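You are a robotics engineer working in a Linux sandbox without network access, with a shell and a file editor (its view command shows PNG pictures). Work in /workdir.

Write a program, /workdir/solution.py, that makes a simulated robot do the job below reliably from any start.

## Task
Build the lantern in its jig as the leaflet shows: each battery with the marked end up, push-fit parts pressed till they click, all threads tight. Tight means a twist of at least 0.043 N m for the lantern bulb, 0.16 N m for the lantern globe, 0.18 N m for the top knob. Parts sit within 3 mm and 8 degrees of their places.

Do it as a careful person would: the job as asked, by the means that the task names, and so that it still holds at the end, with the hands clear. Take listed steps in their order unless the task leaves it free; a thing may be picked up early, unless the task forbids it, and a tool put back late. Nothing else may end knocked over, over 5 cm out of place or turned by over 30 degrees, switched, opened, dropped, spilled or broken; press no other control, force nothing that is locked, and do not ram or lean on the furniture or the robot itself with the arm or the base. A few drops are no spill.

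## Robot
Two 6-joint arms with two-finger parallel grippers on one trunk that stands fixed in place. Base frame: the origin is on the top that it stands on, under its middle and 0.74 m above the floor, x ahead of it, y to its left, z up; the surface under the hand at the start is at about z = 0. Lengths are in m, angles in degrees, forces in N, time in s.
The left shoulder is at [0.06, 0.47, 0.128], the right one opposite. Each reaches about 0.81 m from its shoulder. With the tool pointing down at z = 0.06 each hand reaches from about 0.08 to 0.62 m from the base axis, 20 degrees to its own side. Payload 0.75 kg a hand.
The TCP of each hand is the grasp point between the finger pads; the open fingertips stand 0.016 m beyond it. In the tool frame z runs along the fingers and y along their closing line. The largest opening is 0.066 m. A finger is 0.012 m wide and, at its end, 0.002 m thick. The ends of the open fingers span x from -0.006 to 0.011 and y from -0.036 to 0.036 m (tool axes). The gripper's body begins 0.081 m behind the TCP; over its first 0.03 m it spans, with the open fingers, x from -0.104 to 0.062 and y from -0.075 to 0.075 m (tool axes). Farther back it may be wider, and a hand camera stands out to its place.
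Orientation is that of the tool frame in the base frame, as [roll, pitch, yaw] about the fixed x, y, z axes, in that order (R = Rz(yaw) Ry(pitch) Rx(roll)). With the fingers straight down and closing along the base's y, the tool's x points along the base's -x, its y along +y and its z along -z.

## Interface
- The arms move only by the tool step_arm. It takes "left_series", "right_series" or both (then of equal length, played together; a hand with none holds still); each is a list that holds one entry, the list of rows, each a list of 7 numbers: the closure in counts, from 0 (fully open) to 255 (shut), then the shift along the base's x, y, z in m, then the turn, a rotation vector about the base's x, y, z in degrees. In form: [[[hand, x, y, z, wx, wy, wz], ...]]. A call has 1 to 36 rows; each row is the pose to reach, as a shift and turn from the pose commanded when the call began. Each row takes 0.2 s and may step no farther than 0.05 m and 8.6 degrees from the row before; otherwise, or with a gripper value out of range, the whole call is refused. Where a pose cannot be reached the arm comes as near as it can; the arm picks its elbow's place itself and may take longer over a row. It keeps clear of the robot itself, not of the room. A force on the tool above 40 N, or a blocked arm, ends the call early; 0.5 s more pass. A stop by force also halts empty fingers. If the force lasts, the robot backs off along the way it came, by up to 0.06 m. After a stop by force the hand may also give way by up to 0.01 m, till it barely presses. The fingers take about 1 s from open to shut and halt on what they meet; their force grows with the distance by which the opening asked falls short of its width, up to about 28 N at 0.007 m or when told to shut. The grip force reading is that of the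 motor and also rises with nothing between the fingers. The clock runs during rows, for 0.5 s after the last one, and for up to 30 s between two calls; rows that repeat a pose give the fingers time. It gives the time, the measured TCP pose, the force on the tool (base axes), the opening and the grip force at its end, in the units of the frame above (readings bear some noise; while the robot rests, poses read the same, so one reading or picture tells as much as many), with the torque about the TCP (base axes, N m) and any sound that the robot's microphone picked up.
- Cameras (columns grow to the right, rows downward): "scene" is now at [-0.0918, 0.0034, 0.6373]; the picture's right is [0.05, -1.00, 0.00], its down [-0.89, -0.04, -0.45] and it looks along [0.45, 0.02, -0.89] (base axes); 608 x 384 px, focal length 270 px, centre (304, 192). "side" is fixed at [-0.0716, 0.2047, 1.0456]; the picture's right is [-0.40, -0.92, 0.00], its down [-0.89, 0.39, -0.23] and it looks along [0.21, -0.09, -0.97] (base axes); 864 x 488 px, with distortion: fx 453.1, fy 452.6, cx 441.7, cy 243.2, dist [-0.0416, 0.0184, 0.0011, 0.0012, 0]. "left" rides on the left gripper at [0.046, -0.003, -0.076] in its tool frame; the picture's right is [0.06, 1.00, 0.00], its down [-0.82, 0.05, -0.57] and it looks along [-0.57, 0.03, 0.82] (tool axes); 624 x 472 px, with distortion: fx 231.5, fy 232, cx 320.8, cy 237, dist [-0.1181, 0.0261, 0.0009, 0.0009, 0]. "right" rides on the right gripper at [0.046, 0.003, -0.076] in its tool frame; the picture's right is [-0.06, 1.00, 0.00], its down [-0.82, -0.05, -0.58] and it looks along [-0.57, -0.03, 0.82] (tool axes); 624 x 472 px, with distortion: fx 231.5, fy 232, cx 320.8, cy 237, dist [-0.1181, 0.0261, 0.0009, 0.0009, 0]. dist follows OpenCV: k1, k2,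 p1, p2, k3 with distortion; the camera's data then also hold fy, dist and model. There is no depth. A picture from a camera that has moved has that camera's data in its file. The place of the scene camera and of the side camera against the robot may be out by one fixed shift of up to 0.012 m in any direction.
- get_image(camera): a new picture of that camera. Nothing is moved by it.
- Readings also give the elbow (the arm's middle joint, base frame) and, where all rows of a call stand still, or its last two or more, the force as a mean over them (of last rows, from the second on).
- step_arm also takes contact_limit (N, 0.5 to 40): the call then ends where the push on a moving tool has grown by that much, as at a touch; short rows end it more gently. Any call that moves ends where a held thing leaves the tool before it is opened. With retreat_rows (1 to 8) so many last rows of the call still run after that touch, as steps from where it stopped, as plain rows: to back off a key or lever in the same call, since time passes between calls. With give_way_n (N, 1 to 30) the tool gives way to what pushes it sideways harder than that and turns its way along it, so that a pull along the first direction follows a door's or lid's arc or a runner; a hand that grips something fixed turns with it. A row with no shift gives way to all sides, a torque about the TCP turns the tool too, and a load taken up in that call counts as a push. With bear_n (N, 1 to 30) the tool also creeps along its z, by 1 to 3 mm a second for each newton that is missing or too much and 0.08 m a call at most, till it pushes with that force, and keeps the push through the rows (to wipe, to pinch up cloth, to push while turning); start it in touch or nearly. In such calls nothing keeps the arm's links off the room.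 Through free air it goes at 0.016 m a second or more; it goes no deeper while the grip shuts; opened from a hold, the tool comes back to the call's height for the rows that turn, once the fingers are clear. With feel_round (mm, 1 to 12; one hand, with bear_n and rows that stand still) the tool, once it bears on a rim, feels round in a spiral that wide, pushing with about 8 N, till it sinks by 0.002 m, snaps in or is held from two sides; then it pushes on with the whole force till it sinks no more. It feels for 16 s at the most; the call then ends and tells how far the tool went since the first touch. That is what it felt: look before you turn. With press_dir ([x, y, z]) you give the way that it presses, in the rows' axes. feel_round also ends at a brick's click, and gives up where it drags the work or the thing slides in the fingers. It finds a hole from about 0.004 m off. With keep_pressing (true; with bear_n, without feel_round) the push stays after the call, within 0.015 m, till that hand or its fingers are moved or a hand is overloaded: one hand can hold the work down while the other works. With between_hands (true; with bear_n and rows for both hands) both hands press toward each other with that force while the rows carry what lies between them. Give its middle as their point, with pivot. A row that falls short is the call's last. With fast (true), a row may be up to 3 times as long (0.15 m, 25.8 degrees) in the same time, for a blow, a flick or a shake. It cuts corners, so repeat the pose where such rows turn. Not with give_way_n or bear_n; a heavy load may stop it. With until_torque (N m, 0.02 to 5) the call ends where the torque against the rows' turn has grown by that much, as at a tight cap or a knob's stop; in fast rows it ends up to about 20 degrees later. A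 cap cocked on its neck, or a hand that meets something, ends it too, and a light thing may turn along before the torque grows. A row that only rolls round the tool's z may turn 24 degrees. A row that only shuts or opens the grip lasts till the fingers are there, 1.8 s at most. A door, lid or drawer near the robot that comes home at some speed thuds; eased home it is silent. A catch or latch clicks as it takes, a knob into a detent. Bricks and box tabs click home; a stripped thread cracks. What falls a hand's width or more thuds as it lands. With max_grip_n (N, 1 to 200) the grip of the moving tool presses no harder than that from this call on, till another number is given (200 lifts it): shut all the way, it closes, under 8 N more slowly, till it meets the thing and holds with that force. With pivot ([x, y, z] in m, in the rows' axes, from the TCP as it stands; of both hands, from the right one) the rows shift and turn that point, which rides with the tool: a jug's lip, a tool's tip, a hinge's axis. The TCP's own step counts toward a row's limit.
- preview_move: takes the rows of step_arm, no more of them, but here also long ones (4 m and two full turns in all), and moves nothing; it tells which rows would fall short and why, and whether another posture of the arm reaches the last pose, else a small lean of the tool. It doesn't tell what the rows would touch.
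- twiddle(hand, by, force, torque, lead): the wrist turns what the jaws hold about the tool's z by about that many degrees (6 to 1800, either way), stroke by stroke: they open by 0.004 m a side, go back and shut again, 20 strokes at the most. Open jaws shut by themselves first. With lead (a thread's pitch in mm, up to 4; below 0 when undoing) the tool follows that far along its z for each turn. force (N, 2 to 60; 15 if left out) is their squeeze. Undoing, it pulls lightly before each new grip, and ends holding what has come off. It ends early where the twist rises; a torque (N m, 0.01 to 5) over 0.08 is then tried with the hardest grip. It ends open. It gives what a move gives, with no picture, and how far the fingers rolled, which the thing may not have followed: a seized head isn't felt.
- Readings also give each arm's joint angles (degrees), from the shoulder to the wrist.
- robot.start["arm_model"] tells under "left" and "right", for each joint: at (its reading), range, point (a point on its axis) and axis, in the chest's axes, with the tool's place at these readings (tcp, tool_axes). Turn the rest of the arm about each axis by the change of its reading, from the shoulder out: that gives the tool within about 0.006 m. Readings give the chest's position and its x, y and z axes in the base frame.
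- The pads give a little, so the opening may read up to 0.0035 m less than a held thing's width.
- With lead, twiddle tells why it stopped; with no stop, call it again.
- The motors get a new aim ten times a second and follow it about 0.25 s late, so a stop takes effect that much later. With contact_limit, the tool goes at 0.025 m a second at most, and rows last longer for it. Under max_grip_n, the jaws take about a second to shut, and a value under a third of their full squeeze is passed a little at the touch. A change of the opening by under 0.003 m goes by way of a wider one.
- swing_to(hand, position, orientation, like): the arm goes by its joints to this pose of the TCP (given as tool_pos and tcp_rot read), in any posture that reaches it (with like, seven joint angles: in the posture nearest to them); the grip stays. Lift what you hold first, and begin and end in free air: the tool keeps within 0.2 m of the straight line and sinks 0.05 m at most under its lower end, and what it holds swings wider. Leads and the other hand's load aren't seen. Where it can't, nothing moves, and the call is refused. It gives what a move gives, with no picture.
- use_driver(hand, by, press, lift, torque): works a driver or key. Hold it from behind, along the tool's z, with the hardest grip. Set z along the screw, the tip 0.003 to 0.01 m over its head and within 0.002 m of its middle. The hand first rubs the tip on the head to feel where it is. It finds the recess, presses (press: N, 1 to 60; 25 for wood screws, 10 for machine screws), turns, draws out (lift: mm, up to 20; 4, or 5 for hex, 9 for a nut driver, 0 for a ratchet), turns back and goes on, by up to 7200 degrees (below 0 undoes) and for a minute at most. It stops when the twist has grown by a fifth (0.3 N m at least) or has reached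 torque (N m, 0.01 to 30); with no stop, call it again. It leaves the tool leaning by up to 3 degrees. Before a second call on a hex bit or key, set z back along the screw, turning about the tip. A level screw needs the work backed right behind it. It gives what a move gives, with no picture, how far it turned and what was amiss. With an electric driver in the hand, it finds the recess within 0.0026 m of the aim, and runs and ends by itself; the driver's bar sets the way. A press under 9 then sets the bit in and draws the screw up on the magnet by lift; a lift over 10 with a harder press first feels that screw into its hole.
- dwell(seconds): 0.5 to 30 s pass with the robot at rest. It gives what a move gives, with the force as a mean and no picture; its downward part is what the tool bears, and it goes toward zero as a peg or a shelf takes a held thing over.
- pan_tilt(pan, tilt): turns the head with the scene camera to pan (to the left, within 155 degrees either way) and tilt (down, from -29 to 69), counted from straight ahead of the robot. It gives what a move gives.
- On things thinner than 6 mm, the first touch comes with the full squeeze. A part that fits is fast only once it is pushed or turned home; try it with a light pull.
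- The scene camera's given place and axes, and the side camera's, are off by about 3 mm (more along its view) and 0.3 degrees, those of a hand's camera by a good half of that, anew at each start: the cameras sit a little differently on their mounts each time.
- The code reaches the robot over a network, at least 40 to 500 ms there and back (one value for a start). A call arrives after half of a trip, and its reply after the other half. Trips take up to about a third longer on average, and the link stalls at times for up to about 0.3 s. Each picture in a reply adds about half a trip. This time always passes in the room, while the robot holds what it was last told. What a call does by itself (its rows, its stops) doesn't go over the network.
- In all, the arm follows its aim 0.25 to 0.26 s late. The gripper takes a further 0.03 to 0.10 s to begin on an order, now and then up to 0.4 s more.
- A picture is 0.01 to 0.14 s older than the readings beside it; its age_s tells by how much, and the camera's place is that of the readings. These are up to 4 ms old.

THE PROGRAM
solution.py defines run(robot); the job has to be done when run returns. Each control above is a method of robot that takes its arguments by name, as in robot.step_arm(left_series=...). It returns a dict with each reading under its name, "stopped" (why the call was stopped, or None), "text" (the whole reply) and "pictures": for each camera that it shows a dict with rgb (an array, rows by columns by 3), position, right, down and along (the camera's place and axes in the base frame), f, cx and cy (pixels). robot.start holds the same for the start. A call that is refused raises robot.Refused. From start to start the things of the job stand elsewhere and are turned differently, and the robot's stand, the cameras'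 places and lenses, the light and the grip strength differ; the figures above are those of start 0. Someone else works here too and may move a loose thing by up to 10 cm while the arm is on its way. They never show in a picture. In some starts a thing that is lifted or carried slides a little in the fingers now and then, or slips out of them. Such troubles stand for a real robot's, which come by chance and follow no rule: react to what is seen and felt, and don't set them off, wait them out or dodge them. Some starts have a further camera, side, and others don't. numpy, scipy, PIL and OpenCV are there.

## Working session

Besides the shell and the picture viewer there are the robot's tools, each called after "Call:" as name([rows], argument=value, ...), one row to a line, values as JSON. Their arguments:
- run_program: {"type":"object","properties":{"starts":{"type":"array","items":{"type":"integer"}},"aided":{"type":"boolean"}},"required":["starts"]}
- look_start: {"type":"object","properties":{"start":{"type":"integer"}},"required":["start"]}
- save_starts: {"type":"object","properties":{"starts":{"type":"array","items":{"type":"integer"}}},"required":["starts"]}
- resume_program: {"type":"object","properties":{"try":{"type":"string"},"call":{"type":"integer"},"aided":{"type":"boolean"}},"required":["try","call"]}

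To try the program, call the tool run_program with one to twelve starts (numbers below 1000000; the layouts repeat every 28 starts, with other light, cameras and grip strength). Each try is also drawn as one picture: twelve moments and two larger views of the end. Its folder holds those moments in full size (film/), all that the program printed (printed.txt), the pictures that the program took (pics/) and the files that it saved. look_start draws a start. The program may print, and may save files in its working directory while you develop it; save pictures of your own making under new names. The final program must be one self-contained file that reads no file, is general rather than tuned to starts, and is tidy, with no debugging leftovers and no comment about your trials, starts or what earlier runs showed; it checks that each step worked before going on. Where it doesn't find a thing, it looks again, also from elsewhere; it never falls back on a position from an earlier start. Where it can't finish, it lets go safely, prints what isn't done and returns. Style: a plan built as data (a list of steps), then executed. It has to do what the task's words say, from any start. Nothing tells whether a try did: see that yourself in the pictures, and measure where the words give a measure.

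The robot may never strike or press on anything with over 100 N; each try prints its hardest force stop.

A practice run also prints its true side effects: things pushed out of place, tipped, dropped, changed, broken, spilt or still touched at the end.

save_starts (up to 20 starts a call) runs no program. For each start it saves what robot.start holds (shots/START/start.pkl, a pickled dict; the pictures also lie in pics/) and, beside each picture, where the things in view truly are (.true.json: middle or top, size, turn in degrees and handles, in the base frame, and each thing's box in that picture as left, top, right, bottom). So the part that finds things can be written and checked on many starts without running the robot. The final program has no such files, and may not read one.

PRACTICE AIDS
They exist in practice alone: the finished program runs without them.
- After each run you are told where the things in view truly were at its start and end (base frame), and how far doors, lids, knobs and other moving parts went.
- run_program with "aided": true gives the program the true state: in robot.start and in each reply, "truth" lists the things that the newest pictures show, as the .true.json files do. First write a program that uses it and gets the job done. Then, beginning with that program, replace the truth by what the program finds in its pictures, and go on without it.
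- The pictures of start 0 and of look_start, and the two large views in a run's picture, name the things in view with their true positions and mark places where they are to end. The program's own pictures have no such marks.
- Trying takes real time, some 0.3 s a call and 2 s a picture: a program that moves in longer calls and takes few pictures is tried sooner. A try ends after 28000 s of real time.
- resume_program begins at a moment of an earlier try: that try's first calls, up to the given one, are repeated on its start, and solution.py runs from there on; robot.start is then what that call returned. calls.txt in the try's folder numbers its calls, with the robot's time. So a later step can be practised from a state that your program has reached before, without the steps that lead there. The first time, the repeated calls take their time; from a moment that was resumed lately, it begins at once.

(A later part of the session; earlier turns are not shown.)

```bash
cd /workdir; cat src/a_geom.py src/b_solid.py src/c_parts.py
```

```text
import re
from collections import Counter, namedtuple
from copy import copy
from functools import cached_property
from itertools import product

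import cv2
import numpy as np
from numpy.linalg import inv as inverse
from scipy.sparse.csgraph import shortest_path
from scipy.spatial import ConvexHull
from scipy.spatial.distance import cdist
from scipy.spatial.transform import Rotation

MM = 0.001
X, Y, Z = np.eye(3)


# ---------------------------------------------------------------- poses

def unit(v):
    return v / np.maximum(np.linalg.norm(v, axis=-1, keepdims=True), 1e-12)


def turn(rotvec):
    return cv2.Rodrigues(np.asarray(rotvec, float))[0]


def turn_of(rot):
    return Rotation.from_matrix(rot).as_rotvec()


def about(axis, degrees):
    return turn(np.asarray(axis) * np.radians(degrees))


def pose(pos=(0, 0, 0), rot=None):
    out = np.eye(4)
    out[:3, 3] = pos
    if rot is not None:
        out[:3, :3] = rot
    return out


def apply(t, points):
    return np.asarray(points) @ t[:3, :3].T + t[:3, 3]


def shifted(t, shift):
    return pose(t[:3, 3] + shift, t[:3, :3])


def nudged(t, step):
    """The pose moved by a shift and a rotation vector given in its own axes."""
    return t @ pose(step[:3], turn(step[3:]))


def gap(start, end):
    """The step with which nudged() takes one pose to another."""
    rel = inverse(start) @ end
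    return np.r_[rel[:3, 3], turn_of(rel[:3, :3])]


def swing(a, b):
    """The least rotation that takes direction a to direction b."""
    axis = np.cross(a, b)
    return turn(unit(axis) * np.arctan2(np.linalg.norm(axis), a @ b))


def angle_between(a, b):
    return np.degrees(np.arccos(np.clip(unit(a) @ unit(b), -1, 1)))


def heading(v):
    return np.degrees(np.arctan2(v[1], v[0]))


def wrap(degrees, period=360):
    return (degrees + period / 2) % period - period / 2


def upright(x, y, yaw=0.0, z=0.0):
    return pose((x, y, z), about(Z, yaw))


# ---------------------------------------------------------------- shapes

# The last three stand for polished metal, which may show any colour.
COLOURS = {
    'table': (165, 205, 170), 'yellow': (225, 175, 35), 'ochre': (170, 125, 20), 'well': (95, 65, 12),
    'black': (58, 58, 56), 'pit': (22, 22, 22), 'white': (228, 230, 215), 'chalk': (170, 175, 160),
    'steel': (170, 175, 168), 'red': (175, 45, 40), 'blue': (40, 90, 170), 'orange': (180, 75, 45),
    'green': (40, 100, 55), 'gold': (225, 220, 130), 'cream': (228, 222, 150), 'slate': (85, 95, 100),
    'finger': (40, 40, 36), 'glass': (140, 165, 145), 'mirror': (190, 190, 185), 'any': (150, 170, 150),
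    'gloom': (90, 100, 90)}
COLOUR_ID = {name: i for i, name in enumerate(COLOURS)}
PALETTE = np.array(list(COLOURS.values()), float)


def disc_span(origin, rays, at, radius):
    """Where rays enter and leave an endless upright cylinder."""
    off = origin[:2] - at
    a = np.maximum(rays[:, 0] ** 2 + rays[:, 1] ** 2, 1e-12)
    b = rays[:, :2] @ off / a
    square = b * b - (off @ off - radius * radius) / a
    half = np.sqrt(np.maximum(square, 0))
    return np.where(square > 0, -b - half, np.inf), np.where(square > 0, -b + half, -np.inf)


def slab_span(origin, rays, axis, low, high):
    speed = np.where(np.abs(rays[:, axis]) < 1e-12, 1e-12, rays[:, axis])
    a, b = (low - origin[axis]) / speed, (high - origin[axis]) / speed
    return np.minimum(a, b), np.maximum(a, b)


def box_span(origin, rays, at, half):
    x0, x1 = slab_span(origin, rays, 0, at[0] - half[0], at[0] + half[0])
    y0, y1 = slab_span(origin, rays, 1, at[1] - half[1], at[1] + half[1])
    return np.maximum(x0, y0), np.minimum(x1, y1)


def line(a, b, count):
    steps = (np.arange(count)[:, None] + 0.5) / count
    return a + (b - a) * steps, np.tile(unit(b - a), (count, 1))


class Outline:
    """A circle (size is a radius) or a rectangle (size is two half sides); lengths in mm."""

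    def __init__(self, size, at=(0, 0), corner=0.0):
        self.round = np.ndim(size) == 0
        self.size, self.at, self.corner = np.array(size) * MM, np.array(at) * MM, corner * MM

    def span(self, origin, rays):
        return (disc_span if self.round else box_span)(origin, rays, self.at, self.size)

    def rim(self, z):
        centre = np.r_[self.at, z]
        if self.round:
            count = 20 if self.size < 7.7 * MM else 32 if self.size < 20.5 * MM else 48
            angle = np.arange(count) * 2 * np.pi / count
            ring = np.c_[np.cos(angle), np.sin(angle), 0 * angle]
            return [(centre + self.size * ring, np.cross(Z, ring))]
        sides = []
        for along, across in ((0, 1), (1, 0)):
            run = np.eye(3)[along] * (self.size[along] - self.corner)
            count = 3 if self.size[along] < 12.3 * MM else 12
            for sign in (-1, 1):
                middle = centre + sign * np.eye(3)[across] * self.size[across]
                sides.append(line(middle - run, middle + run, count))
        return sides

    def flanks(self, eye, z0, z1):
        count = 2 if z1 - z0 < 9.3 * MM else 5 if z1 - z0 < 30.7 * MM else 12
        if self.round:
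            off = eye[:2] - self.at
            spread = np.arccos(min(self.size / np.linalg.norm(off), 1.0))
            angles = np.arctan2(off[1], off[0]) + np.array([-spread, spread])
            feet = self.at + self.size * np.c_[np.cos(angles), np.sin(angles)]
        elif self.corner > 1.2 * MM:
            feet = []
        else:
            feet = self.at + self.size * np.array([(1, 1), (1, -1), (-1, 1), (-1, -1)])
        return [line(np.r_[foot, z0], np.r_[foot, z1], count) for foot in feet]


class Prism:
    """An outline drawn out from z0 to z1 (mm), with holes: (outline, z0, z1, colour).

    edges names those worth measuring: top rim, bottom rim, flanks, holes.
    """

    def __init__(self, outline, z0, z1, top, side=None, holes=(), edges='tbfh', trust=1.0):
        self.outline, self.z0, self.z1 = outline, z0 * MM, z1 * MM
        self.top, self.side = COLOUR_ID[top], COLOUR_ID[side or top]
        self.holes = [(o, a * MM, b * MM, COLOUR_ID[c]) for o, a, b, c in holes]
        self.wanted, self.trust = edges, trust
        self.ball = np.r_[outline.at, (z0 + z1) / 2 * MM], np.hypot(np.linalg.norm(outline.size), (z1 - z0) / 2 * MM)

    def walls(self, origin, rays):
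        return self.outline.span(origin, rays)

    def cast(self, origin, rays):
        cap, cap_out = slab_span(origin, rays, 2, self.z0, self.z1)
        wall, wall_out = self.walls(origin, rays)
        near, far = np.maximum(cap, wall), np.minimum(cap_out, wall_out)
        colour = np.where(cap >= wall, self.top, self.side)
        for outline, z0, z1, inside in self.holes:
            a0, a1 = slab_span(origin, rays, 2, z0 - 1e-6, z1 + 1e-6)
            b0, b1 = outline.span(origin, rays)
            through = (np.maximum(a0, b0) <= near) & (near < np.minimum(a1, b1))
            near = np.where(through, np.minimum(a1, b1), near)
            colour = np.where(through, inside, colour)
        return np.where((near < far) & (near > 0), near, np.inf), colour

    def edges(self, eye):
        out = []
        if 't' in self.wanted:
            out += self.outline.rim(self.z1)
        if 'b' in self.wanted:
            out += self.outline.rim(self.z0)
        if 'f' in self.wanted:
            out += self.outline.flanks(eye, self.z0, self.z1)
        if 'h' in self.wanted:
            for outline, z0, z1, _ in self.holes:
                out += outline.rim(z1) if z1 >= self.z1 else []
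                out += outline.rim(z0) if z0 <= self.z0 else []
        return out


class Taper(Prism):
    """A cone's frustum with the radius r0 at z0 and r1 at z1."""

    def __init__(self, r0, r1, z0, z1, top, side=None, **options):
        super().__init__(Outline(max(r0, r1)), z0, z1, top, side, **options)
        self.ends = Outline(r0), Outline(r1)
        self.slope = (r1 - r0) / (z1 - z0)

    def walls(self, origin, rays):
        radius, growth = self.ends[0].size + self.slope * (origin[2] - self.z0), self.slope * rays[:, 2]
        a = rays[:, 0] ** 2 + rays[:, 1] ** 2 - growth ** 2
        a = np.where(np.abs(a) < 1e-12, 1e-12, a)
        b = (rays[:, :2] @ origin[:2] - radius * growth) / a
        square = b * b - (origin[:2] @ origin[:2] - radius ** 2) / a
        low, high = -b - np.sqrt(np.abs(square)), -b + np.sqrt(np.abs(square))
        near = np.where(a > 0, np.where(square > 0, low, np.inf), np.where(growth > 0, high, -np.inf))
        return near, np.where(a > 0, high, np.where(growth > 0, np.inf, low))

    def edges(self, eye):
        out = self.ends[1].rim(self.z1) * ('t' in self.wanted) + self.ends[0].rim(self.z0) * ('b' in self.wanted)
        return out + [rim for outline, _, z1, _ in self.holes for rim in outline.rim(z1) if 'h' in self.wanted]


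class Body:
    """A list of solids at a pose in the base frame."""

    def __init__(self, solids, where):
        self.solids, self.where = solids, where

    @cached_property
    def extent(self):
        centres, radii = map(np.array, zip(*(solid.ball for solid in self.solids)))
        middle = ((centres - radii[:, None]).min(axis=0) + (centres + radii[:, None]).max(axis=0)) / 2
        return middle, (np.linalg.norm(centres - middle, axis=1) + radii).max()

    @property
    def ball(self):
        """The centre and the radius of a ball around the body."""
        return apply(self.where, self.extent[0]), self.extent[1]

    def cast(self, origin, rays):
        origin, rays = apply(inverse(self.where), origin), rays @ self.where[:3, :3]
        return nearest_hit(self.solids, origin, rays)

    def edges(self, eye):
        """Edge samples in the body's own frame: points, tangents, trust and edge number."""
        eye = apply(inverse(self.where), eye)
        runs = [(p, t, solid.trust) for solid in self.solids for p, t in solid.edges(eye)]
        return (np.vstack([p for p, _, _ in runs]), np.vstack([t for _, t, _ in runs]),
                np.concatenate([np.full(len(p), w) for p, _, w in runs]),
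                np.concatenate([np.full(len(p), i) for i, (p, _, _) in enumerate(runs)]))


def meet_ball(origin, rays, centre, radius):
    square = (centre - origin) @ (centre - origin) - radius ** 2
    return rays @ (centre - origin) > (np.sqrt(square) if square > 0 else -np.inf)


def nearest_hit(things, origin, rays):
    """How far each ray gets, and the colour that it meets."""
    depth, colour = np.full(len(rays), np.inf), np.full(len(rays), COLOUR_ID['table'])
    for thing in things:
        near = np.flatnonzero(meet_ball(origin, rays, *thing.ball))
        if len(near):
            d, c = thing.cast(origin, rays[near])
            colour[near] = np.where(d < depth[near], c, colour[near])
            depth[near] = np.minimum(d, depth[near])
    return depth, colour


class Placed:
    """A solid at a pose within a larger body."""

    def __init__(self, solid, where):
        self.body, self.trust = Body([solid], where), solid.trust
        self.cast, self.ball = self.body.cast, self.body.ball

    def edges(self, eye):
        where = self.body.where
        return [(apply(where, p), t @ where[:3, :3].T) for p, t in self.body.solids[0].edges(apply(inverse(where), eye))]


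class Hull:
    """The convex hull of some points (mm); it only hides things."""

    def __init__(self, points, colour):
        points = np.array(points) * MM
        self.planes = np.unique(ConvexHull(points).equations.round(9), axis=0)
        self.ball = points.mean(axis=0), np.linalg.norm(points - points.mean(axis=0), axis=1).max()
        self.colour, self.trust = COLOUR_ID[colour], 0.0

    def cast(self, origin, rays):
        speed = rays @ self.planes[:, :3].T
        speed = np.where(np.abs(speed) < 1e-12, 1e-12, speed)
        t = -(self.planes[:, :3] @ origin + self.planes[:, 3]) / speed
        near = np.where(speed < 0, t, -np.inf).max(axis=1)
        far = np.where(speed > 0, t, np.inf).min(axis=1)
        return np.where((near < far) & (far > 0), np.maximum(near, 0), np.inf), np.full(len(rays), self.colour)

    def edges(self, eye):
        return []


def group(bodies):
    """Some bodies as one, in the frame of the first."""
    frame = bodies[0].where
    return Body([Placed(solid, inverse(frame) @ body.where) for body in bodies for solid in body.solids], frame)


# ---------------------------------------------------------------- the parts (mm, standing on z = 0)

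def corners(offset):
    return [(sx * offset, sy * offset) for sx in (-1, 1) for sy in (-1, 1)]


def rod(radius, z0, z1, top, side=None, at=(0, 0), **options):
    return Prism(Outline(radius, at), z0, z1, top, side, **options)


def slab(half, z0, z1, top, side=None, at=(0, 0), corner=0.0, **options):
    return Prism(Outline(half, at, corner), z0, z1, top, side, **options)


def bore(size, z0, z1, colour, at=(0, 0)):
    return Outline(size, at), z0, z1, colour


def ring(outer, inner, z0, z1, top, side=None, inside=None, at=(0, 0), **options):
    return rod(outer, z0, z1, top, side, at, holes=[bore(inner, z0, z1, inside or top, at)], **options)


def capped(radius, height, chamfer, colour, hole, inside):
    return [rod(radius, 0, height - chamfer, colour, holes=[bore(hole, 0, 9, inside)]),
            Taper(radius, radius - chamfer, height - chamfer, height, colour, edges='t')]


WELLS, POSTS, LEGS = corners(23), corners(43.3), [(0, -36.2), (0, 36.2)]
BAR_HOLES, BULB_HOLE = [(0, y) for y in (45, 0, -45, -90)], (0, 90)

SHAPES = {
    'base': [
        slab((56.1, 56.1), 3, 37.4, 'yellow', 'ochre', corner=7, edges='t', trust=0.5,
             holes=[bore(16.9, 9.4, 99, 'well', at) for at in WELLS]),
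        slab((53.1, 53.1), 37.4, 46, 'yellow', 'ochre', corner=6, edges='th',
             holes=[bore(16.9, 0, 46, 'ochre', at) for at in WELLS]),
        rod(4.85, 46, 82.6, 'black', edges='tf'),
        slab((68, 78), 0, 3, 'white', edges=''),
        *[rod(8.1, 9.4, 9.9, 'gold', at=at, edges='t') for at in WELLS],
        *[slab(half, 46, 46.1, 'black', at=(x, y), edges='t', trust=0.4) for x, y in corners(43.7)
          for half in [(1.3, 5.5), (5.5, 1.3)][:1 + (x * y < 0)]]],
    'battery': [rod(16.4, 0, 45.7, 'red'), rod(16.4, 45.7, 59.6, 'white', edges='tf'),
                rod(4.7, 59.6, 61.4, 'white', edges='')],
    'disc': [rod(42.2, 0, 3, 'green', edges='tb'), ring(38.3, 27, 3, 3.1, 'gold', inside='green', edges='th'),
             ring(12, 5.2, 3, 15, 'black', inside='pit')],
    'cover': [
        slab((55.4, 55.4), 0, 54.4, 'black', corner=7, edges='tb', trust=0.15),
        ring(26.4, 23.8, 54.4, 68.9, 'yellow', 'ochre', 'well'),
        rod(11.2, 54.4, 88.3, 'white', 'chalk', holes=[bore(5.2, 76, 99, 'black')], edges='tf'),
        Taper(11.2, 10.2, 88.3, 89.3, 'white', holes=[bore(5.2, 76, 89.3, 'black')], edges='th', trust=0.6),
        rod(4, 54.4, 63.4, 'white', at=(-43.3, 0), edges='tf'),
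        *[ring(9.6, 6.1, 54.4, 64, 'yellow', 'ochre', 'well', at) for at in POSTS]],
    'cone': [rod(22.5, 0, 17.6, 'any', holes=[bore(11.25, 0, 17.6, 'gloom')], edges='tb', trust=0.25),
             Taper(22.5, 15.6, 17.6, 26.8, 'mirror', 'any', holes=[bore(11.25, 0, 26.8, 'gloom')], edges='th')],
    'button': capped(8.8, 15, 0.8, 'red', 4.2, 'well'),
    'bulb': [rod(4.85, 0, 11, 'chalk', edges='bf', trust=0.6), Taper(4.85, 8.5, 11, 18, 'cream', edges=''),
             rod(8.5, 18, 31, 'cream'), Taper(8.5, 6, 31, 36.3, 'cream', edges='t')],
    'tube': [rod(14.5, 0, 47.8, 'white', 'mirror', holes=[bore(11.45, 0, 23, 'slate'), bore(11.45, 25, 47.8, 'slate')])],
    'gasket': [ring(30.1, 26.9, 0, 7.8, 'orange')],
    'globe': [rod(29.8, 80, 87.5, 'black'), rod(4, 87.5, 123.3, 'steel', edges='f', trust=0.7),
              ring(30, 27, 0, 6, 'slate', edges='b', trust=0.7), rod(29.5, 6, 80, 'glass', edges='')],
    'bar': [rod(5.95, 0, 102.7, 'mirror', 'any')],
    'hood': [
        slab((56.4, 56.4), 0, 6, 'yellow', 'ochre', corner=7, edges='th',
             holes=[bore(6.7, 0, 6, 'well', at) for at in POSTS]),
        ring(19, 4.4, 6, 18, 'yellow', 'ochre', 'well', edges='h'),
        *[slab((8.75, 8.75), 6, 15, 'black', at=at, holes=[bore((6.2, 6.2), 0, 15, 'black', at)], edges='tbf')
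          for at in LEGS]],
    'washer': [ring(13, 4.5, 0, 7.8, 'blue', inside='pit')],
    'knob': capped(15, 19.8, 1.5, 'black', 4.2, 'pit'),
    'handle': [slab((6.4, 41.8), 64, 75.5, 'black', corner=1), *[slab((6, 6), 0, 64, 'black', at=at) for at in LEGS]],
    'stand': [slab((20.3, 53), 0, 4, 'slate', edges='tb'),
              *[slab((9.5, 9.5), 4, 14, 'slate', at=at, edges='', holes=[bore((7, 7), 0, 14, 'pit', at)]) for at in LEGS]],
    'rack': [slab((19.5, 109.3), 0, 20.5, 'slate',
                  holes=[bore(7.3, 6, 20.5, 'pit', at) for at in BAR_HOLES] + [bore(5.7, 6, 20.5, 'pit', BULB_HOLE)])],
    'leaflet': [slab((1, 217), 0, 297, 'white', edges=''), slab((1, 36), 10, 82, 'yellow', at=(-0.2, -135), edges='tbf')],
}

# width: between the fingers; tips, under: how near the fingertips come to the foot, or from below to the top;
# period: of its symmetry about z (0: round); yaws: directions to hold it from; lying: height of its axis if it lies.
Part = namedtuple('Part', 'width tips under top period yaws lying')
PARTS = {
    'battery': Part(32.8, 39, 39, 61.4, 0, [0], 16.4),
    'disc': Part(24, 4.5, None, 15, 0, [0], None),
    'cover': Part(52.8, 56.5, None, 89.3, 360, range(0, 360, 30), None),
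    'cone': Part(45, 10, 12, 26.8, 0, [0], 22.5),
    'button': Part(17.6, 3, 3, 15, 0, [0], 8.8),
    'bulb': Part(17, 19, None, 36.3, 0, [0], 8.5),
    'tube': Part(29, 26, 26, 47.8, 0, [0], 14.5),
    'gasket': Part(60.2, 1.5, 1.5, 7.8, 0, [0], None),
    'globe': Part(59.6, 70, None, 123.3, 0, [0], 30),
    'bar': Part(12, 80, 80, 103.5, 0, [0], 6),
    'hood': Part(38, 7.8, None, 18, 180, [90], None),
    'washer': Part(26, 1.5, 1.5, 7.8, 0, [0], None),
    'knob': Part(30, 4, 4, 19.8, 0, [0], 15),
    'handle': Part(12.8, 58, None, 75.5, 180, [90], None)}
# mouth: how far above its seat the thread takes (mm); degrees: from there till tight; squeeze: to run it down with.
Thread = namedtuple('Thread', 'mouth degrees torque squeeze')
THREADS = {'bulb': Thread(4, 880, 0.043, 200), 'globe': Thread(7.5, 680, 0.16, 7), 'knob': Thread(8, 2170, 0.18, 12)}
REVERSIBLE = ('tube', 'gasket', 'bar', 'washer')
OVER, ON_SIDE = about(X, 180), about(Y, 90)
CONTENTS = {'rack': [('bar', pose(np.r_[at, 6] * MM)) for at in BAR_HOLES], 'stand': [('handle', pose(Z * 4 * MM))]}


def rests_of(kind):
    """The poses in which a thing can rest on the table at the origin, the upright one first, with their yaw periods."""
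    if kind not in PARTS:
        return [(pose(rot=about(Y, 26 * (kind == 'leaflet'))), 180 if kind == 'stand' else 360)]
    part = PARTS[kind]
    rests = [(pose(), part.period)]
    if kind not in REVERSIBLE + ('cover', 'globe'):
        rests.append((pose(Z * part.top * MM, OVER), part.period))
    if kind == 'bar':
        rests.append((pose(Z * 6 * MM), 0))
    if part.lying:
        rests.append((pose(np.array([-part.top / 2, 0, part.lying]) * MM, ON_SIDE), 180 if kind in REVERSIBLE else 360))
    return rests


def finger_shape(width):
    outline = [(-3, -0.3, 16.3), (9.5, -0.3, 16.3), (-3, 2.5, 16.3), (9.5, 2.5, 16.3),
               (-15, -0.3, -60), (28, -0.3, -60), (-15, 32, -60), (28, 32, -60)]
    return [Hull([(x, side * (width / MM / 2 + y), z) for x, y, z in outline], 'finger') for side in (-1, 1)]
```

```bash
cd /workdir; cat src/d_view.py src/e_fit.py src/f_arm.py
```

```text
# ---------------------------------------------------------------- pictures

class View:
    """One picture with its lens and its place (camera to base frame).

    doubt is the covariance of that place; hands, robot_balls and last_row tell what of it the robot hides.
    """

    def __init__(self, picture):
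        self.rgb = np.asarray(picture['rgb'])[..., :3].astype(np.float32)
        self.smooth = cv2.GaussianBlur(self.rgb, (0, 0), 0.7)
        self.focal = np.array([picture['f'], picture.get('fy', picture['f'])], float)
        self.centre = np.array([picture['cx'], picture['cy']], float) - 0.5
        self.dist = np.array(picture.get('dist', np.zeros(5)), float)
        axes = np.array([picture['right'], picture['down'], picture['along']], float).T
        self.where = pose(picture['position'], Rotation.from_matrix(axes).as_matrix())
        self.size = np.array(self.rgb.shape[1::-1])
        self.doubt, self.traits, self.lattices = spread(0, 0), None, {}
        self.hands, self.robot_balls, self.last_row = [], [], self.size[1]

    @property
    def eye(self):
        return self.where[:3, 3]

    def exact(self):
        """The same view with no doubt about its place, to measure things against the camera itself."""
        twin = copy(self)
        twin.doubt = spread(0, 0)
        return twin

    def distort(self, flat):
        k1, k2, p1, p2, k3 = self.dist
        x, y = flat[..., 0], flat[..., 1]
        r2 = np.minimum(x * x + y * y, 9.0)
        gain = 1 + r2 * (k1 + r2 * (k2 + r2 * k3))
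        return np.stack([x * gain + 2 * p1 * x * y + p2 * (r2 + 2 * x * x),
                         y * gain + 2 * p2 * x * y + p1 * (r2 + 2 * y * y)], -1)

    def image_of(self, local):
        """Pixels of points given in the camera's frame."""
        return self.centre + self.focal * self.distort(local[..., :2] / np.maximum(local[..., 2:], 1e-3))

    def project(self, points):
        return self.image_of(apply(inverse(self.where), points))

    def rays(self, pixels):
        want = (np.asarray(pixels, float) - self.centre) / self.focal
        flat = want.copy()
        for _ in range(12):
            flat = np.clip(flat + want - self.distort(flat), -3, 3)
        return unit(np.concatenate([flat, np.ones_like(flat[..., :1])], -1)) @ self.where[:3, :3].T

    def lattice(self, step):
        """Evenly spaced pixels and their rays."""
        if step not in self.lattices:
            pixels = np.stack(np.meshgrid(*(np.arange(0, n, step) for n in self.size)), -1).reshape(-1, 2)
            self.lattices[step] = pixels, self.rays(pixels) @ self.where[:3, :3]
        pixels, rays = self.lattices[step]
        return pixels, rays @ self.where[:3, :3].T

    def inside(self, pixels, margin=2):
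        return np.all((pixels >= margin) & (pixels <= self.size - 1 - margin), axis=-1)

    def colours(self, pixels):
        grid = np.asarray(pixels, np.float32)
        rows = grid.reshape(len(grid), -1, 2)
        out = cv2.remap(self.smooth, rows[..., 0], rows[..., 1], cv2.INTER_CUBIC, borderMode=cv2.BORDER_REPLICATE)
        return out.reshape(grid.shape[:-1] + (3,))


TONE = np.array([[0.23, 0.23, 0.23], [0.8, -0.8, 0.0], [0.4, 0.4, -0.8]]).T


class Edges:
    """The visible edge samples of a body in a view, and the colour step expected across each."""

    def __init__(self, view, body, others=()):
        self.view = view
        points, tangents, trust, run = body.edges(view.eye)
        world = apply(body.where, points)
        pixels = view.project(world)
        along = view.project(world + 1e-4 * tangents @ body.where[:3, :3].T) - pixels
        normals = unit(np.c_[-along[:, 1], along[:, 0]])
        rays = np.vstack([unit(world - view.eye), view.rays(pixels - 1.2 * normals), view.rays(pixels + 1.2 * normals)])
        own, own_colour = (a.reshape(3, -1) for a in body.cast(view.eye, rays))
        other, other_colour = (a.reshape(3, -1) for a in nearest_hit(view.hands + list(others), view.eye, rays))
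        distance = np.linalg.norm(world - view.eye, axis=1)
        colour = np.where(own <= other, own_colour, other_colour)
        self.step = (PALETTE[colour[2]] - PALETTE[colour[1]]) @ TONE
        self.any = (colour[1:] >= COLOUR_ID['mirror']).any(axis=0)
        keep = (view.inside(pixels, 4) & (own[0] > distance - 0.4 * MM) & (other.min(axis=0) > distance - 1.5 * MM)
                & ((np.linalg.norm(self.step, axis=1) > 15) | (self.any & (colour[1] != colour[2])))
                & ((world - view.eye) @ view.where[:3, 2] > 0.02))
        self.step = unit(self.step)
        self.points, self.pixels, self.normals, self.trust, self.run = points, pixels, normals, trust, run
        self.keep(keep)

    def keep(self, which):
        for name in ('points', 'pixels', 'normals', 'trust', 'run', 'step', 'any'):
            setattr(self, name, getattr(self, name)[which])

    def __len__(self):
        return len(self.points)

    def strength(self, slope):
        """How well colour slopes (samples by places by 3) match the expected steps."""
        size = np.linalg.norm(slope, axis=-1) + 1e-6
        agree = np.where(self.any[:, None], 0.7, np.einsum('nkc,nc->nk', slope, self.step) / size)
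        return size * np.clip(agree * 2, 0, 1)

    def search(self, reach):
        """Per sample: how far along its normal the edge lies (pixels), and how clear it is (0 to 1)."""
        offsets = np.arange(-2 * reach - 2, 2 * reach + 3) / 2
        tone = self.view.colours(self.pixels[:, None] + offsets[:, None] * self.normals[:, None]) @ TONE
        strength = self.strength(tone[:, 2:] - tone[:, :-2])
        offsets = offsets[1:-1]
        left, middle, right = strength[:, :-2], strength[:, 1:-1], strength[:, 2:]
        liking = np.sqrt(middle) * ((middle >= left) & (middle > right)) * np.exp(-0.5 * (offsets[1:-1] / reach) ** 2)
        best = np.arange(len(self)), liking.argmax(axis=1)
        bend = np.minimum(left[best] - 2 * middle[best] + right[best], -1e-6)
        offset = offsets[1:-1][best[1]] + 0.25 * np.clip((left[best] - right[best]) / bend, -1, 1)
        return offset, np.clip((middle[best] - 2.0) / 5, 0, 1) * (liking[best] > 0)

    def best_shift(self, reach):
        """The shift of the whole outline in the picture that fits best."""
        reach = int(reach)
        slope_x, slope_y = (cv2.Sobel(self.view.smooth, cv2.CV_32F, *d, scale=0.125) @ TONE for d in ((1, 0), (0, 1)))
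        pad = ((reach, reach), (reach, reach), (0, 0))
        slope_x, slope_y = np.pad(slope_x, pad), np.pad(slope_y, pad)
        total = np.zeros((2 * reach + 1, 2 * reach + 1))
        for i in range(0, len(self), 1 + len(self) // 200):
            u, v = np.round(self.pixels[i]).astype(int)
            window = np.s_[v:v + 2 * reach + 1, u:u + 2 * reach + 1]
            slope = slope_x[window] * self.normals[i, 0] + slope_y[window] * self.normals[i, 1]
            score = 0.6 * np.linalg.norm(slope, axis=-1) if self.any[i] else slope @ self.step[i]
            total += np.clip(score / 10, -0.3, 1)
        v, u = np.unravel_index(cv2.GaussianBlur(total, (0, 0), 0.8).argmax(), total.shape)
        return np.array([u - reach, v - reach], float)


# ---------------------------------------------------------------- fitting shapes to pictures

def spread(mm, degrees):
    """A covariance of a pose from its standard deviations (one or three numbers each)."""
    return np.diag(np.r_[np.ones(3) * mm * MM, np.radians(np.ones(3) * degrees)] ** 2)


def level_spread(where, mm, degrees):
    """The same for a body at a pose, with the deviations given along and about the base's axes."""
    return carried(spread(mm, degrees), pose(rot=where[:3, :3]))


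def carried(cov, rel):
    """A pose covariance seen from a frame that lies at rel in the original one."""
    rot, lever = rel[:3, :3].T, np.cross(rel[:3, 3], np.eye(3))
    move = np.block([[rot, rot @ lever], [np.zeros((3, 3)), rot]])
    return move @ cov @ move.T


class Sighting:
    """The edges of a body as found in one view."""

    def __init__(self, view, body, others, reach):
        self.view, self.reach = view, reach
        self.edges = Edges(view, body, others)
        self.count = len(self.edges)
        if self.count:
            offset, self.clear = self.edges.search(reach)
            self.found = self.edges.pixels + offset[:, None] * self.edges.normals

    def misses(self, where):
        return ((self.view.project(apply(where, self.edges.points)) - self.found) * self.edges.normals).sum(axis=1)

    def equations(self, where):
        """Normal equations of the robust fit, for a step in the body's own axes."""
        if not self.count:
            return np.zeros((6, 6)), np.zeros(6)
        miss = self.misses(where)
        slopes = np.array([(self.misses(nudged(where, 1e-6 * step)) - miss) / 1e-6 for step in np.eye(6)])
        weight = self.clear * self.edges.trust / (1 + (miss / (0.25 * self.reach)) ** 2) / 0.6 ** 2
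        return (slopes * weight) @ slopes.T, slopes @ (weight * miss)

    def agreement(self, where):
        """The share of the visible outline that the picture confirms."""
        if not self.count:
            return 0.0
        return float(np.average(self.clear * (np.abs(self.misses(where)) < 1.0), weights=self.edges.trust))


class Fit:
    """The pose of a body from one or more views, starting at body.where with covariance prior.

    Each view may be off by its own doubt; others are bodies that may hide this one.
    """

    def __init__(self, body, views, prior, others=(), start=None, reaches=(6, 4, 2.5, 2)):
        count = len(views) + 1
        steps = np.zeros((count, 6))
        steps[0] = 0 if start is None else gap(body.where, start)
        stiffness = np.zeros((6 * count, 6 * count))
        stiffness[:6, :6] = np.linalg.inv(prior)
        for i, view in enumerate(views, 1):
            doubt = carried(view.doubt, inverse(view.where) @ body.where) + spread(0.05, 0.05)
            stiffness[6 * i:6 * i + 6, 6 * i:6 * i + 6] = np.linalg.inv(doubt)
        for reach in reaches:
            self.sightings = [Sighting(view, Body(body.solids, nudged(body.where, steps[0] + steps[i])), others, reach)
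                              for i, view in enumerate(views, 1)]
            for _ in range(3):
                lhs, rhs = stiffness.copy(), stiffness @ steps.ravel()
                for i, sighting in enumerate(self.sightings, 1):
                    h, g = sighting.equations(nudged(body.where, steps[0] + steps[i]))
                    both = np.r_[0:6, 6 * i:6 * i + 6]
                    lhs[np.ix_(both, both)] += np.tile(h, (2, 2))
                    rhs[both] += np.tile(g, 2)
                steps -= np.linalg.solve(lhs, rhs).reshape(count, 6)
        self.step = steps[0]
        self.where = nudged(body.where, steps[0])
        self.cov = np.linalg.inv(lhs)[:6, :6]
        self.seen_at = [nudged(body.where, steps[0] + own) for own in steps[1:]]
        self.agreements = [s.agreement(w) for s, w in zip(self.sightings, self.seen_at)]
        self.count = sum(s.count for s in self.sightings)
        self.support = sum(a * s.count for a, s in zip(self.agreements, self.sightings))
        self.agreement = self.support / max(self.count, 1)


def swung_to_match(view, body, reach, others=()):
    """The body's pose, swung about the camera by up to so many pixels to where its outline fits best."""
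    edges = Edges(view, body, others)
    if len(edges) < 8:
        return body.where
    pixel = view.project(apply(body.where, edges.points.mean(axis=0)))
    rot = swing(view.rays(pixel), view.rays(pixel + edges.best_shift(reach)))
    return pose(view.eye, rot) @ pose(-view.eye) @ body.where

# ---------------------------------------------------------------- the arms

UPPER, FORE, HAND, BEND = 0.30585, 0.3, 0.1998, 0.1959
JOINT_LOW = np.radians([-172, -100, 22, -170, 8, -171])
JOINT_HIGH = np.radians([172, 67, 172, 170, 118, 171])
FRICTION, FRICTION_PER_REACH = np.radians([0.13, 0.1, 0.46, 0.13, 0.19, 0.15]), np.radians([0, 2.25, 0, 0, 0, 0])
FULL_OPENING = 0.066
DOWN = np.diag([-1.0, 1.0, -1.0])


class Trouble(Exception):
    """Something did not work out."""


def tool_down(yaw=0.0, lean=0.0, roll=0.0):
    """Fingers down, the hand's camera looking toward yaw; lean swings the fingers that way too."""
    return about(Z, yaw) @ about(Y, -lean) @ about(X, roll) @ DOWN


def spin(axis, angles):
    out = np.zeros(np.shape(angles) + (3, 3))
    a, b = (axis + 1) % 3, (axis + 2) % 3
    out[..., axis, axis] = 1
    out[..., a, a] = out[..., b, b] = np.cos(angles)
    out[..., b, a], out[..., a, b] = np.sin(angles), -np.sin(angles)
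    return out


class Linkage:
    """The geometry of one arm. Joint angles are in radians, without the dummy third joint."""

    def __init__(self, start, name):
        model = start['arm_model'][name]
        self.shoulder = np.round(start['chest position'], 3) + model['point'][1]
        self.sense = np.sign(model['axis'][0][2])

    def chain(self, q):
        """Elbow, wrist, tool pose and forearm rotation, for one posture or an array of them."""
        waist = spin(2, self.sense * q[..., 0])
        elbow = self.shoulder + UPPER * (waist @ spin(1, q[..., 1] + BEND))[..., 2]
        fore = waist @ spin(1, q[..., 1] + q[..., 2]) @ spin(2, self.sense * q[..., 3])
        wrist = elbow + FORE * fore[..., 2]
        tool = np.zeros(q.shape[:-1] + (4, 4))
        tool[..., :3, :3] = fore @ spin(1, q[..., 4]) @ spin(2, self.sense * q[..., 5])
        tool[..., :3, 3], tool[..., 3, 3] = wrist + HAND * tool[..., :3, 2], 1
        return elbow, wrist, tool, fore

    def tool(self, q):
        return self.chain(q)[2]

    def joints(self, tool, near=None):
        """The posture for a tool pose, or None if it is too far away."""
        x, y, z = tool[:3, 3] - HAND * tool[:3, 2] - self.shoulder
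        reach = np.linalg.norm([x, y, z])
        if not 0.1 < reach < UPPER + FORE - 1e-4:
            return None
        fold = np.arccos((reach ** 2 - UPPER ** 2 - FORE ** 2) / (2 * UPPER * FORE))
        lift = np.arctan2(np.hypot(x, y), z) - np.arctan2(FORE * np.sin(fold), UPPER + FORE * np.cos(fold))
        waist = np.arctan2(y, x)
        rot = (spin(2, waist) @ spin(1, lift + fold)).T @ tool[:3, :3]
        q = np.array([waist, lift - BEND, fold + BEND, np.arctan2(rot[1, 2], rot[0, 2]),
                      np.arccos(np.clip(rot[2, 2], -1, 1)), np.arctan2(rot[2, 1], -rot[2, 0])])
        q[[0, 3, 5]] *= self.sense
        if near is not None:
            q[5] = near[5] + wrap(q[5] - near[5], 2 * np.pi)
        return q


class Arm:
    """One arm: its calibration, what it reads, and moves that make up for the joints' friction.

    error holds the six joint offsets, the wrist's sag and the step from the camera's given mount to its real one.
    """

    def __init__(self, robot, name):
        self.robot, self.name = robot, name
        self.link = Linkage(robot.start, name)
        self.error = np.r_[np.zeros(6), np.radians(0.3), np.zeros(6)]
        self.held, self.in_hand, self.closure, self.heard = None, None, 0, set()
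        self.read(robot.start)
        self.mount = inverse(self.link.tool(self.q)) @ View(robot.start['pictures'][name]).where
        self.command, self.trust = self.q.copy(), 0.0
        self.foot, self.wariness = Body([rod(94, 0, 73, 'black')], upright(*self.link.shoulder[:2])), 0.0

    def read(self, reply):
        rot = Rotation.from_euler('xyz', reply[self.name + '_tcp_rot'], degrees=True).as_matrix()
        angles = np.radians(np.delete(reply[self.name + '_joint angles'], 2))
        exact = self.link.joints(pose(reply[self.name + '_tool_pos'], rot), angles)
        self.q = angles if exact is None or np.abs(exact - angles).max() > 0.05 else exact
        self.width = reply[self.name + '_grip_width']
        self.force = np.array(reply.get(self.name + '_mean force', reply[self.name + '_ft_force']))
        self.twist = reply[self.name + '_moment'][2]
        self.heard |= {sound for sound in ('snap', 'pop') if re.search('heard:.*' + sound, reply['text'])}
        self.reply = reply

    def offsets(self, q, error):
        _, _, tool, fore = self.link.chain(q)
        weight = np.cross(tool[:3, 2], -Z) * error[6]
        return error[:6] + np.r_[0, 0, 0, self.link.sense * fore[:, 2] @ weight, fore[:, 1] @ weight, 0]

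    def tool_at(self, q, error=None):
        return self.link.tool(q + self.offsets(q, self.error if error is None else error))

    def camera_at(self, q, error=None):
        error = self.error if error is None else error
        return nudged(self.tool_at(q, error) @ self.mount, error[7:])

    @property
    def tool(self):
        return self.tool_at(self.q)

    def posture(self, tool, near=None, margin=0.0):
        """The joint readings at which the real tool has this pose, or None beyond the joints' range."""
        real = self.link.joints(tool, near)
        if real is None:
            return None
        q = real - self.offsets(real, self.error)
        low, high = JOINT_LOW + margin, JOINT_HIGH - margin
        if near is not None:
            low, high = np.minimum(low, near - 0.02), np.maximum(high, near + 0.02)
        return q if np.all((q > low) & (q < high)) else None

    def rows(self, commands, closure):
        origin = self.link.tool(self.command)
        return [[closure, *(t[:3, 3] - origin[:3, 3]), *np.degrees(turn_of(t[:3, :3] @ origin[:3, :3].T))]
                for t in self.link.tool(np.array(commands))]

    def friction(self, q):
        """By how much each joint's command has to lead for the joint to move."""
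        return FRICTION + FRICTION_PER_REACH * np.linalg.norm((self.link.chain(q)[1] - self.link.shoulder)[:2])

    def send(self, commands, **options):
        """Plays joint commands, one a row; a stop on the way is a trouble."""
        rows = [[float(v) for v in row] for row in self.rows(commands, self.closure)]
        try:
            self.read(self.robot.step_arm(**{self.name + '_series': [rows]}, **options))
        except self.robot.Refused as reason:
            raise Trouble(f'the {self.name} arm refused a move: {reason}')
        self.command = np.array(commands[-1])
        if 'commanded pose is now' in self.reply['text'] or 'out of reach' in self.reply['text']:
            self.forget_command()
            self.wariness += 5 * MM * ("robot's body" in self.reply['text'])
            if 'bear_n' not in options or 'left the tool' in self.reply['text']:
                raise Trouble(f"the {self.name} arm was stopped: {self.reply['stopped'] or 'out of reach'}")

    def forget_command(self):
        self.command, self.trust = self.q.copy(), 0.0

    def follow(self, postures, pace=1.0, free=True):
        """Runs through postures on straight lines in joint space; in free air it learns from the miss."""
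        def lead(before, goal, at):
            return np.sign(goal - before) * (np.abs(goal - before) > np.radians(0.05)) * self.friction(at)

        start, commands = self.q, [self.command]
        aims = [goal + lead(before, goal, goal) for before, goal in zip([start] + list(postures), postures)]
        if free and np.abs(postures[0] - start).max() > 0.01:
            aims.insert(0, start + lead(start, postures[0], start))
        for aim in aims:
            tools = self.link.tool(np.linspace(commands[-1], aim, 11))
            steps = np.array([gap(a, b) for a, b in zip(tools, tools[1:])]) * 10
            size = max(np.linalg.norm(steps[:, :3], axis=1).max() / 0.046, np.linalg.norm(steps[:, 3:], axis=1).max() / 0.14)
            commands += list(np.linspace(commands[-1], aim, int(size / pace) + 2)[1:])
        commands += [aims[-1]] * int(np.abs(commands[-1] - commands[-2]).max() > 0.04)
        for i in range(1, len(commands), 30):
            self.send(commands[i:i + 30])
        if free:
            self.trust *= np.exp(-np.abs(self.q - start).max() / 0.5)
            moved = np.abs(postures[-1] - ([start] + list(postures))[-2]) > np.radians(0.05)
            self.command = self.command - moved * (postures[-1] - self.q) / (1.2 + self.trust)
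            self.trust = min(self.trust + 1, 2.0)

    def straight(self, tool, pace=1.0, free=True):
        """Moves the tool on a straight line."""
        start = self.tool
        way = gap(start, tool)
        count = int(max(np.linalg.norm(way[:3]) / 0.04, np.linalg.norm(way[3:]) / 0.14)) + 1
        postures = [self.posture(nudged(start, way * (i + 1) / count), self.q) for i in range(count)]
        if any(q is None for q in postures):
            raise Trouble(f'the {self.name} arm cannot reach there')
        self.follow(postures, pace, free)

    def miss(self, tool, tip=(0, 0, 0)):
        """How far a point that rides with the tool is from where it would be at that pose (base axes)."""
        return apply(tool, tip) - apply(self.tool, tip)

    def settle(self, tool, tip=(0, 0, 0), across=0.7 * MM, height=1.0 * MM, degrees=0.7, tries=6):
        """Nudges the joints till the tip is at its place; tells whether it got there."""
        for attempt in range(tries + 1):
            miss = self.miss(tool, tip)
            lean = np.degrees(np.linalg.norm(gap(self.tool, tool)[3:]))
            if np.linalg.norm(miss[:2]) < across and abs(miss[2]) < height and lean < degrees:
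                return True
            if attempt < tries:
                self.straight(tool)
        return False

    def aim_fingers(self, width):
        """Sets the opening that the next move asks for; a width of 0 squeezes."""
        self.closure = float(np.clip(255 * (1 - width / FULL_OPENING), 0, 255))

    def grip(self, width, **options):
        """Lets the joints rest and opens or shuts the fingers."""
        self.aim_fingers(width)
        self.send([self.q], **options)

    def holds(self, kind):
        return abs(self.width / MM + 1 - PARTS[kind].width) < 3.5

    def bear(self, newtons, **options):
        """Lets the robot's own control push straight down."""
        self.send([self.command] * 6, bear_n=newtons, press_dir=[0, 0, -1], **options)
        self.forget_command()
```

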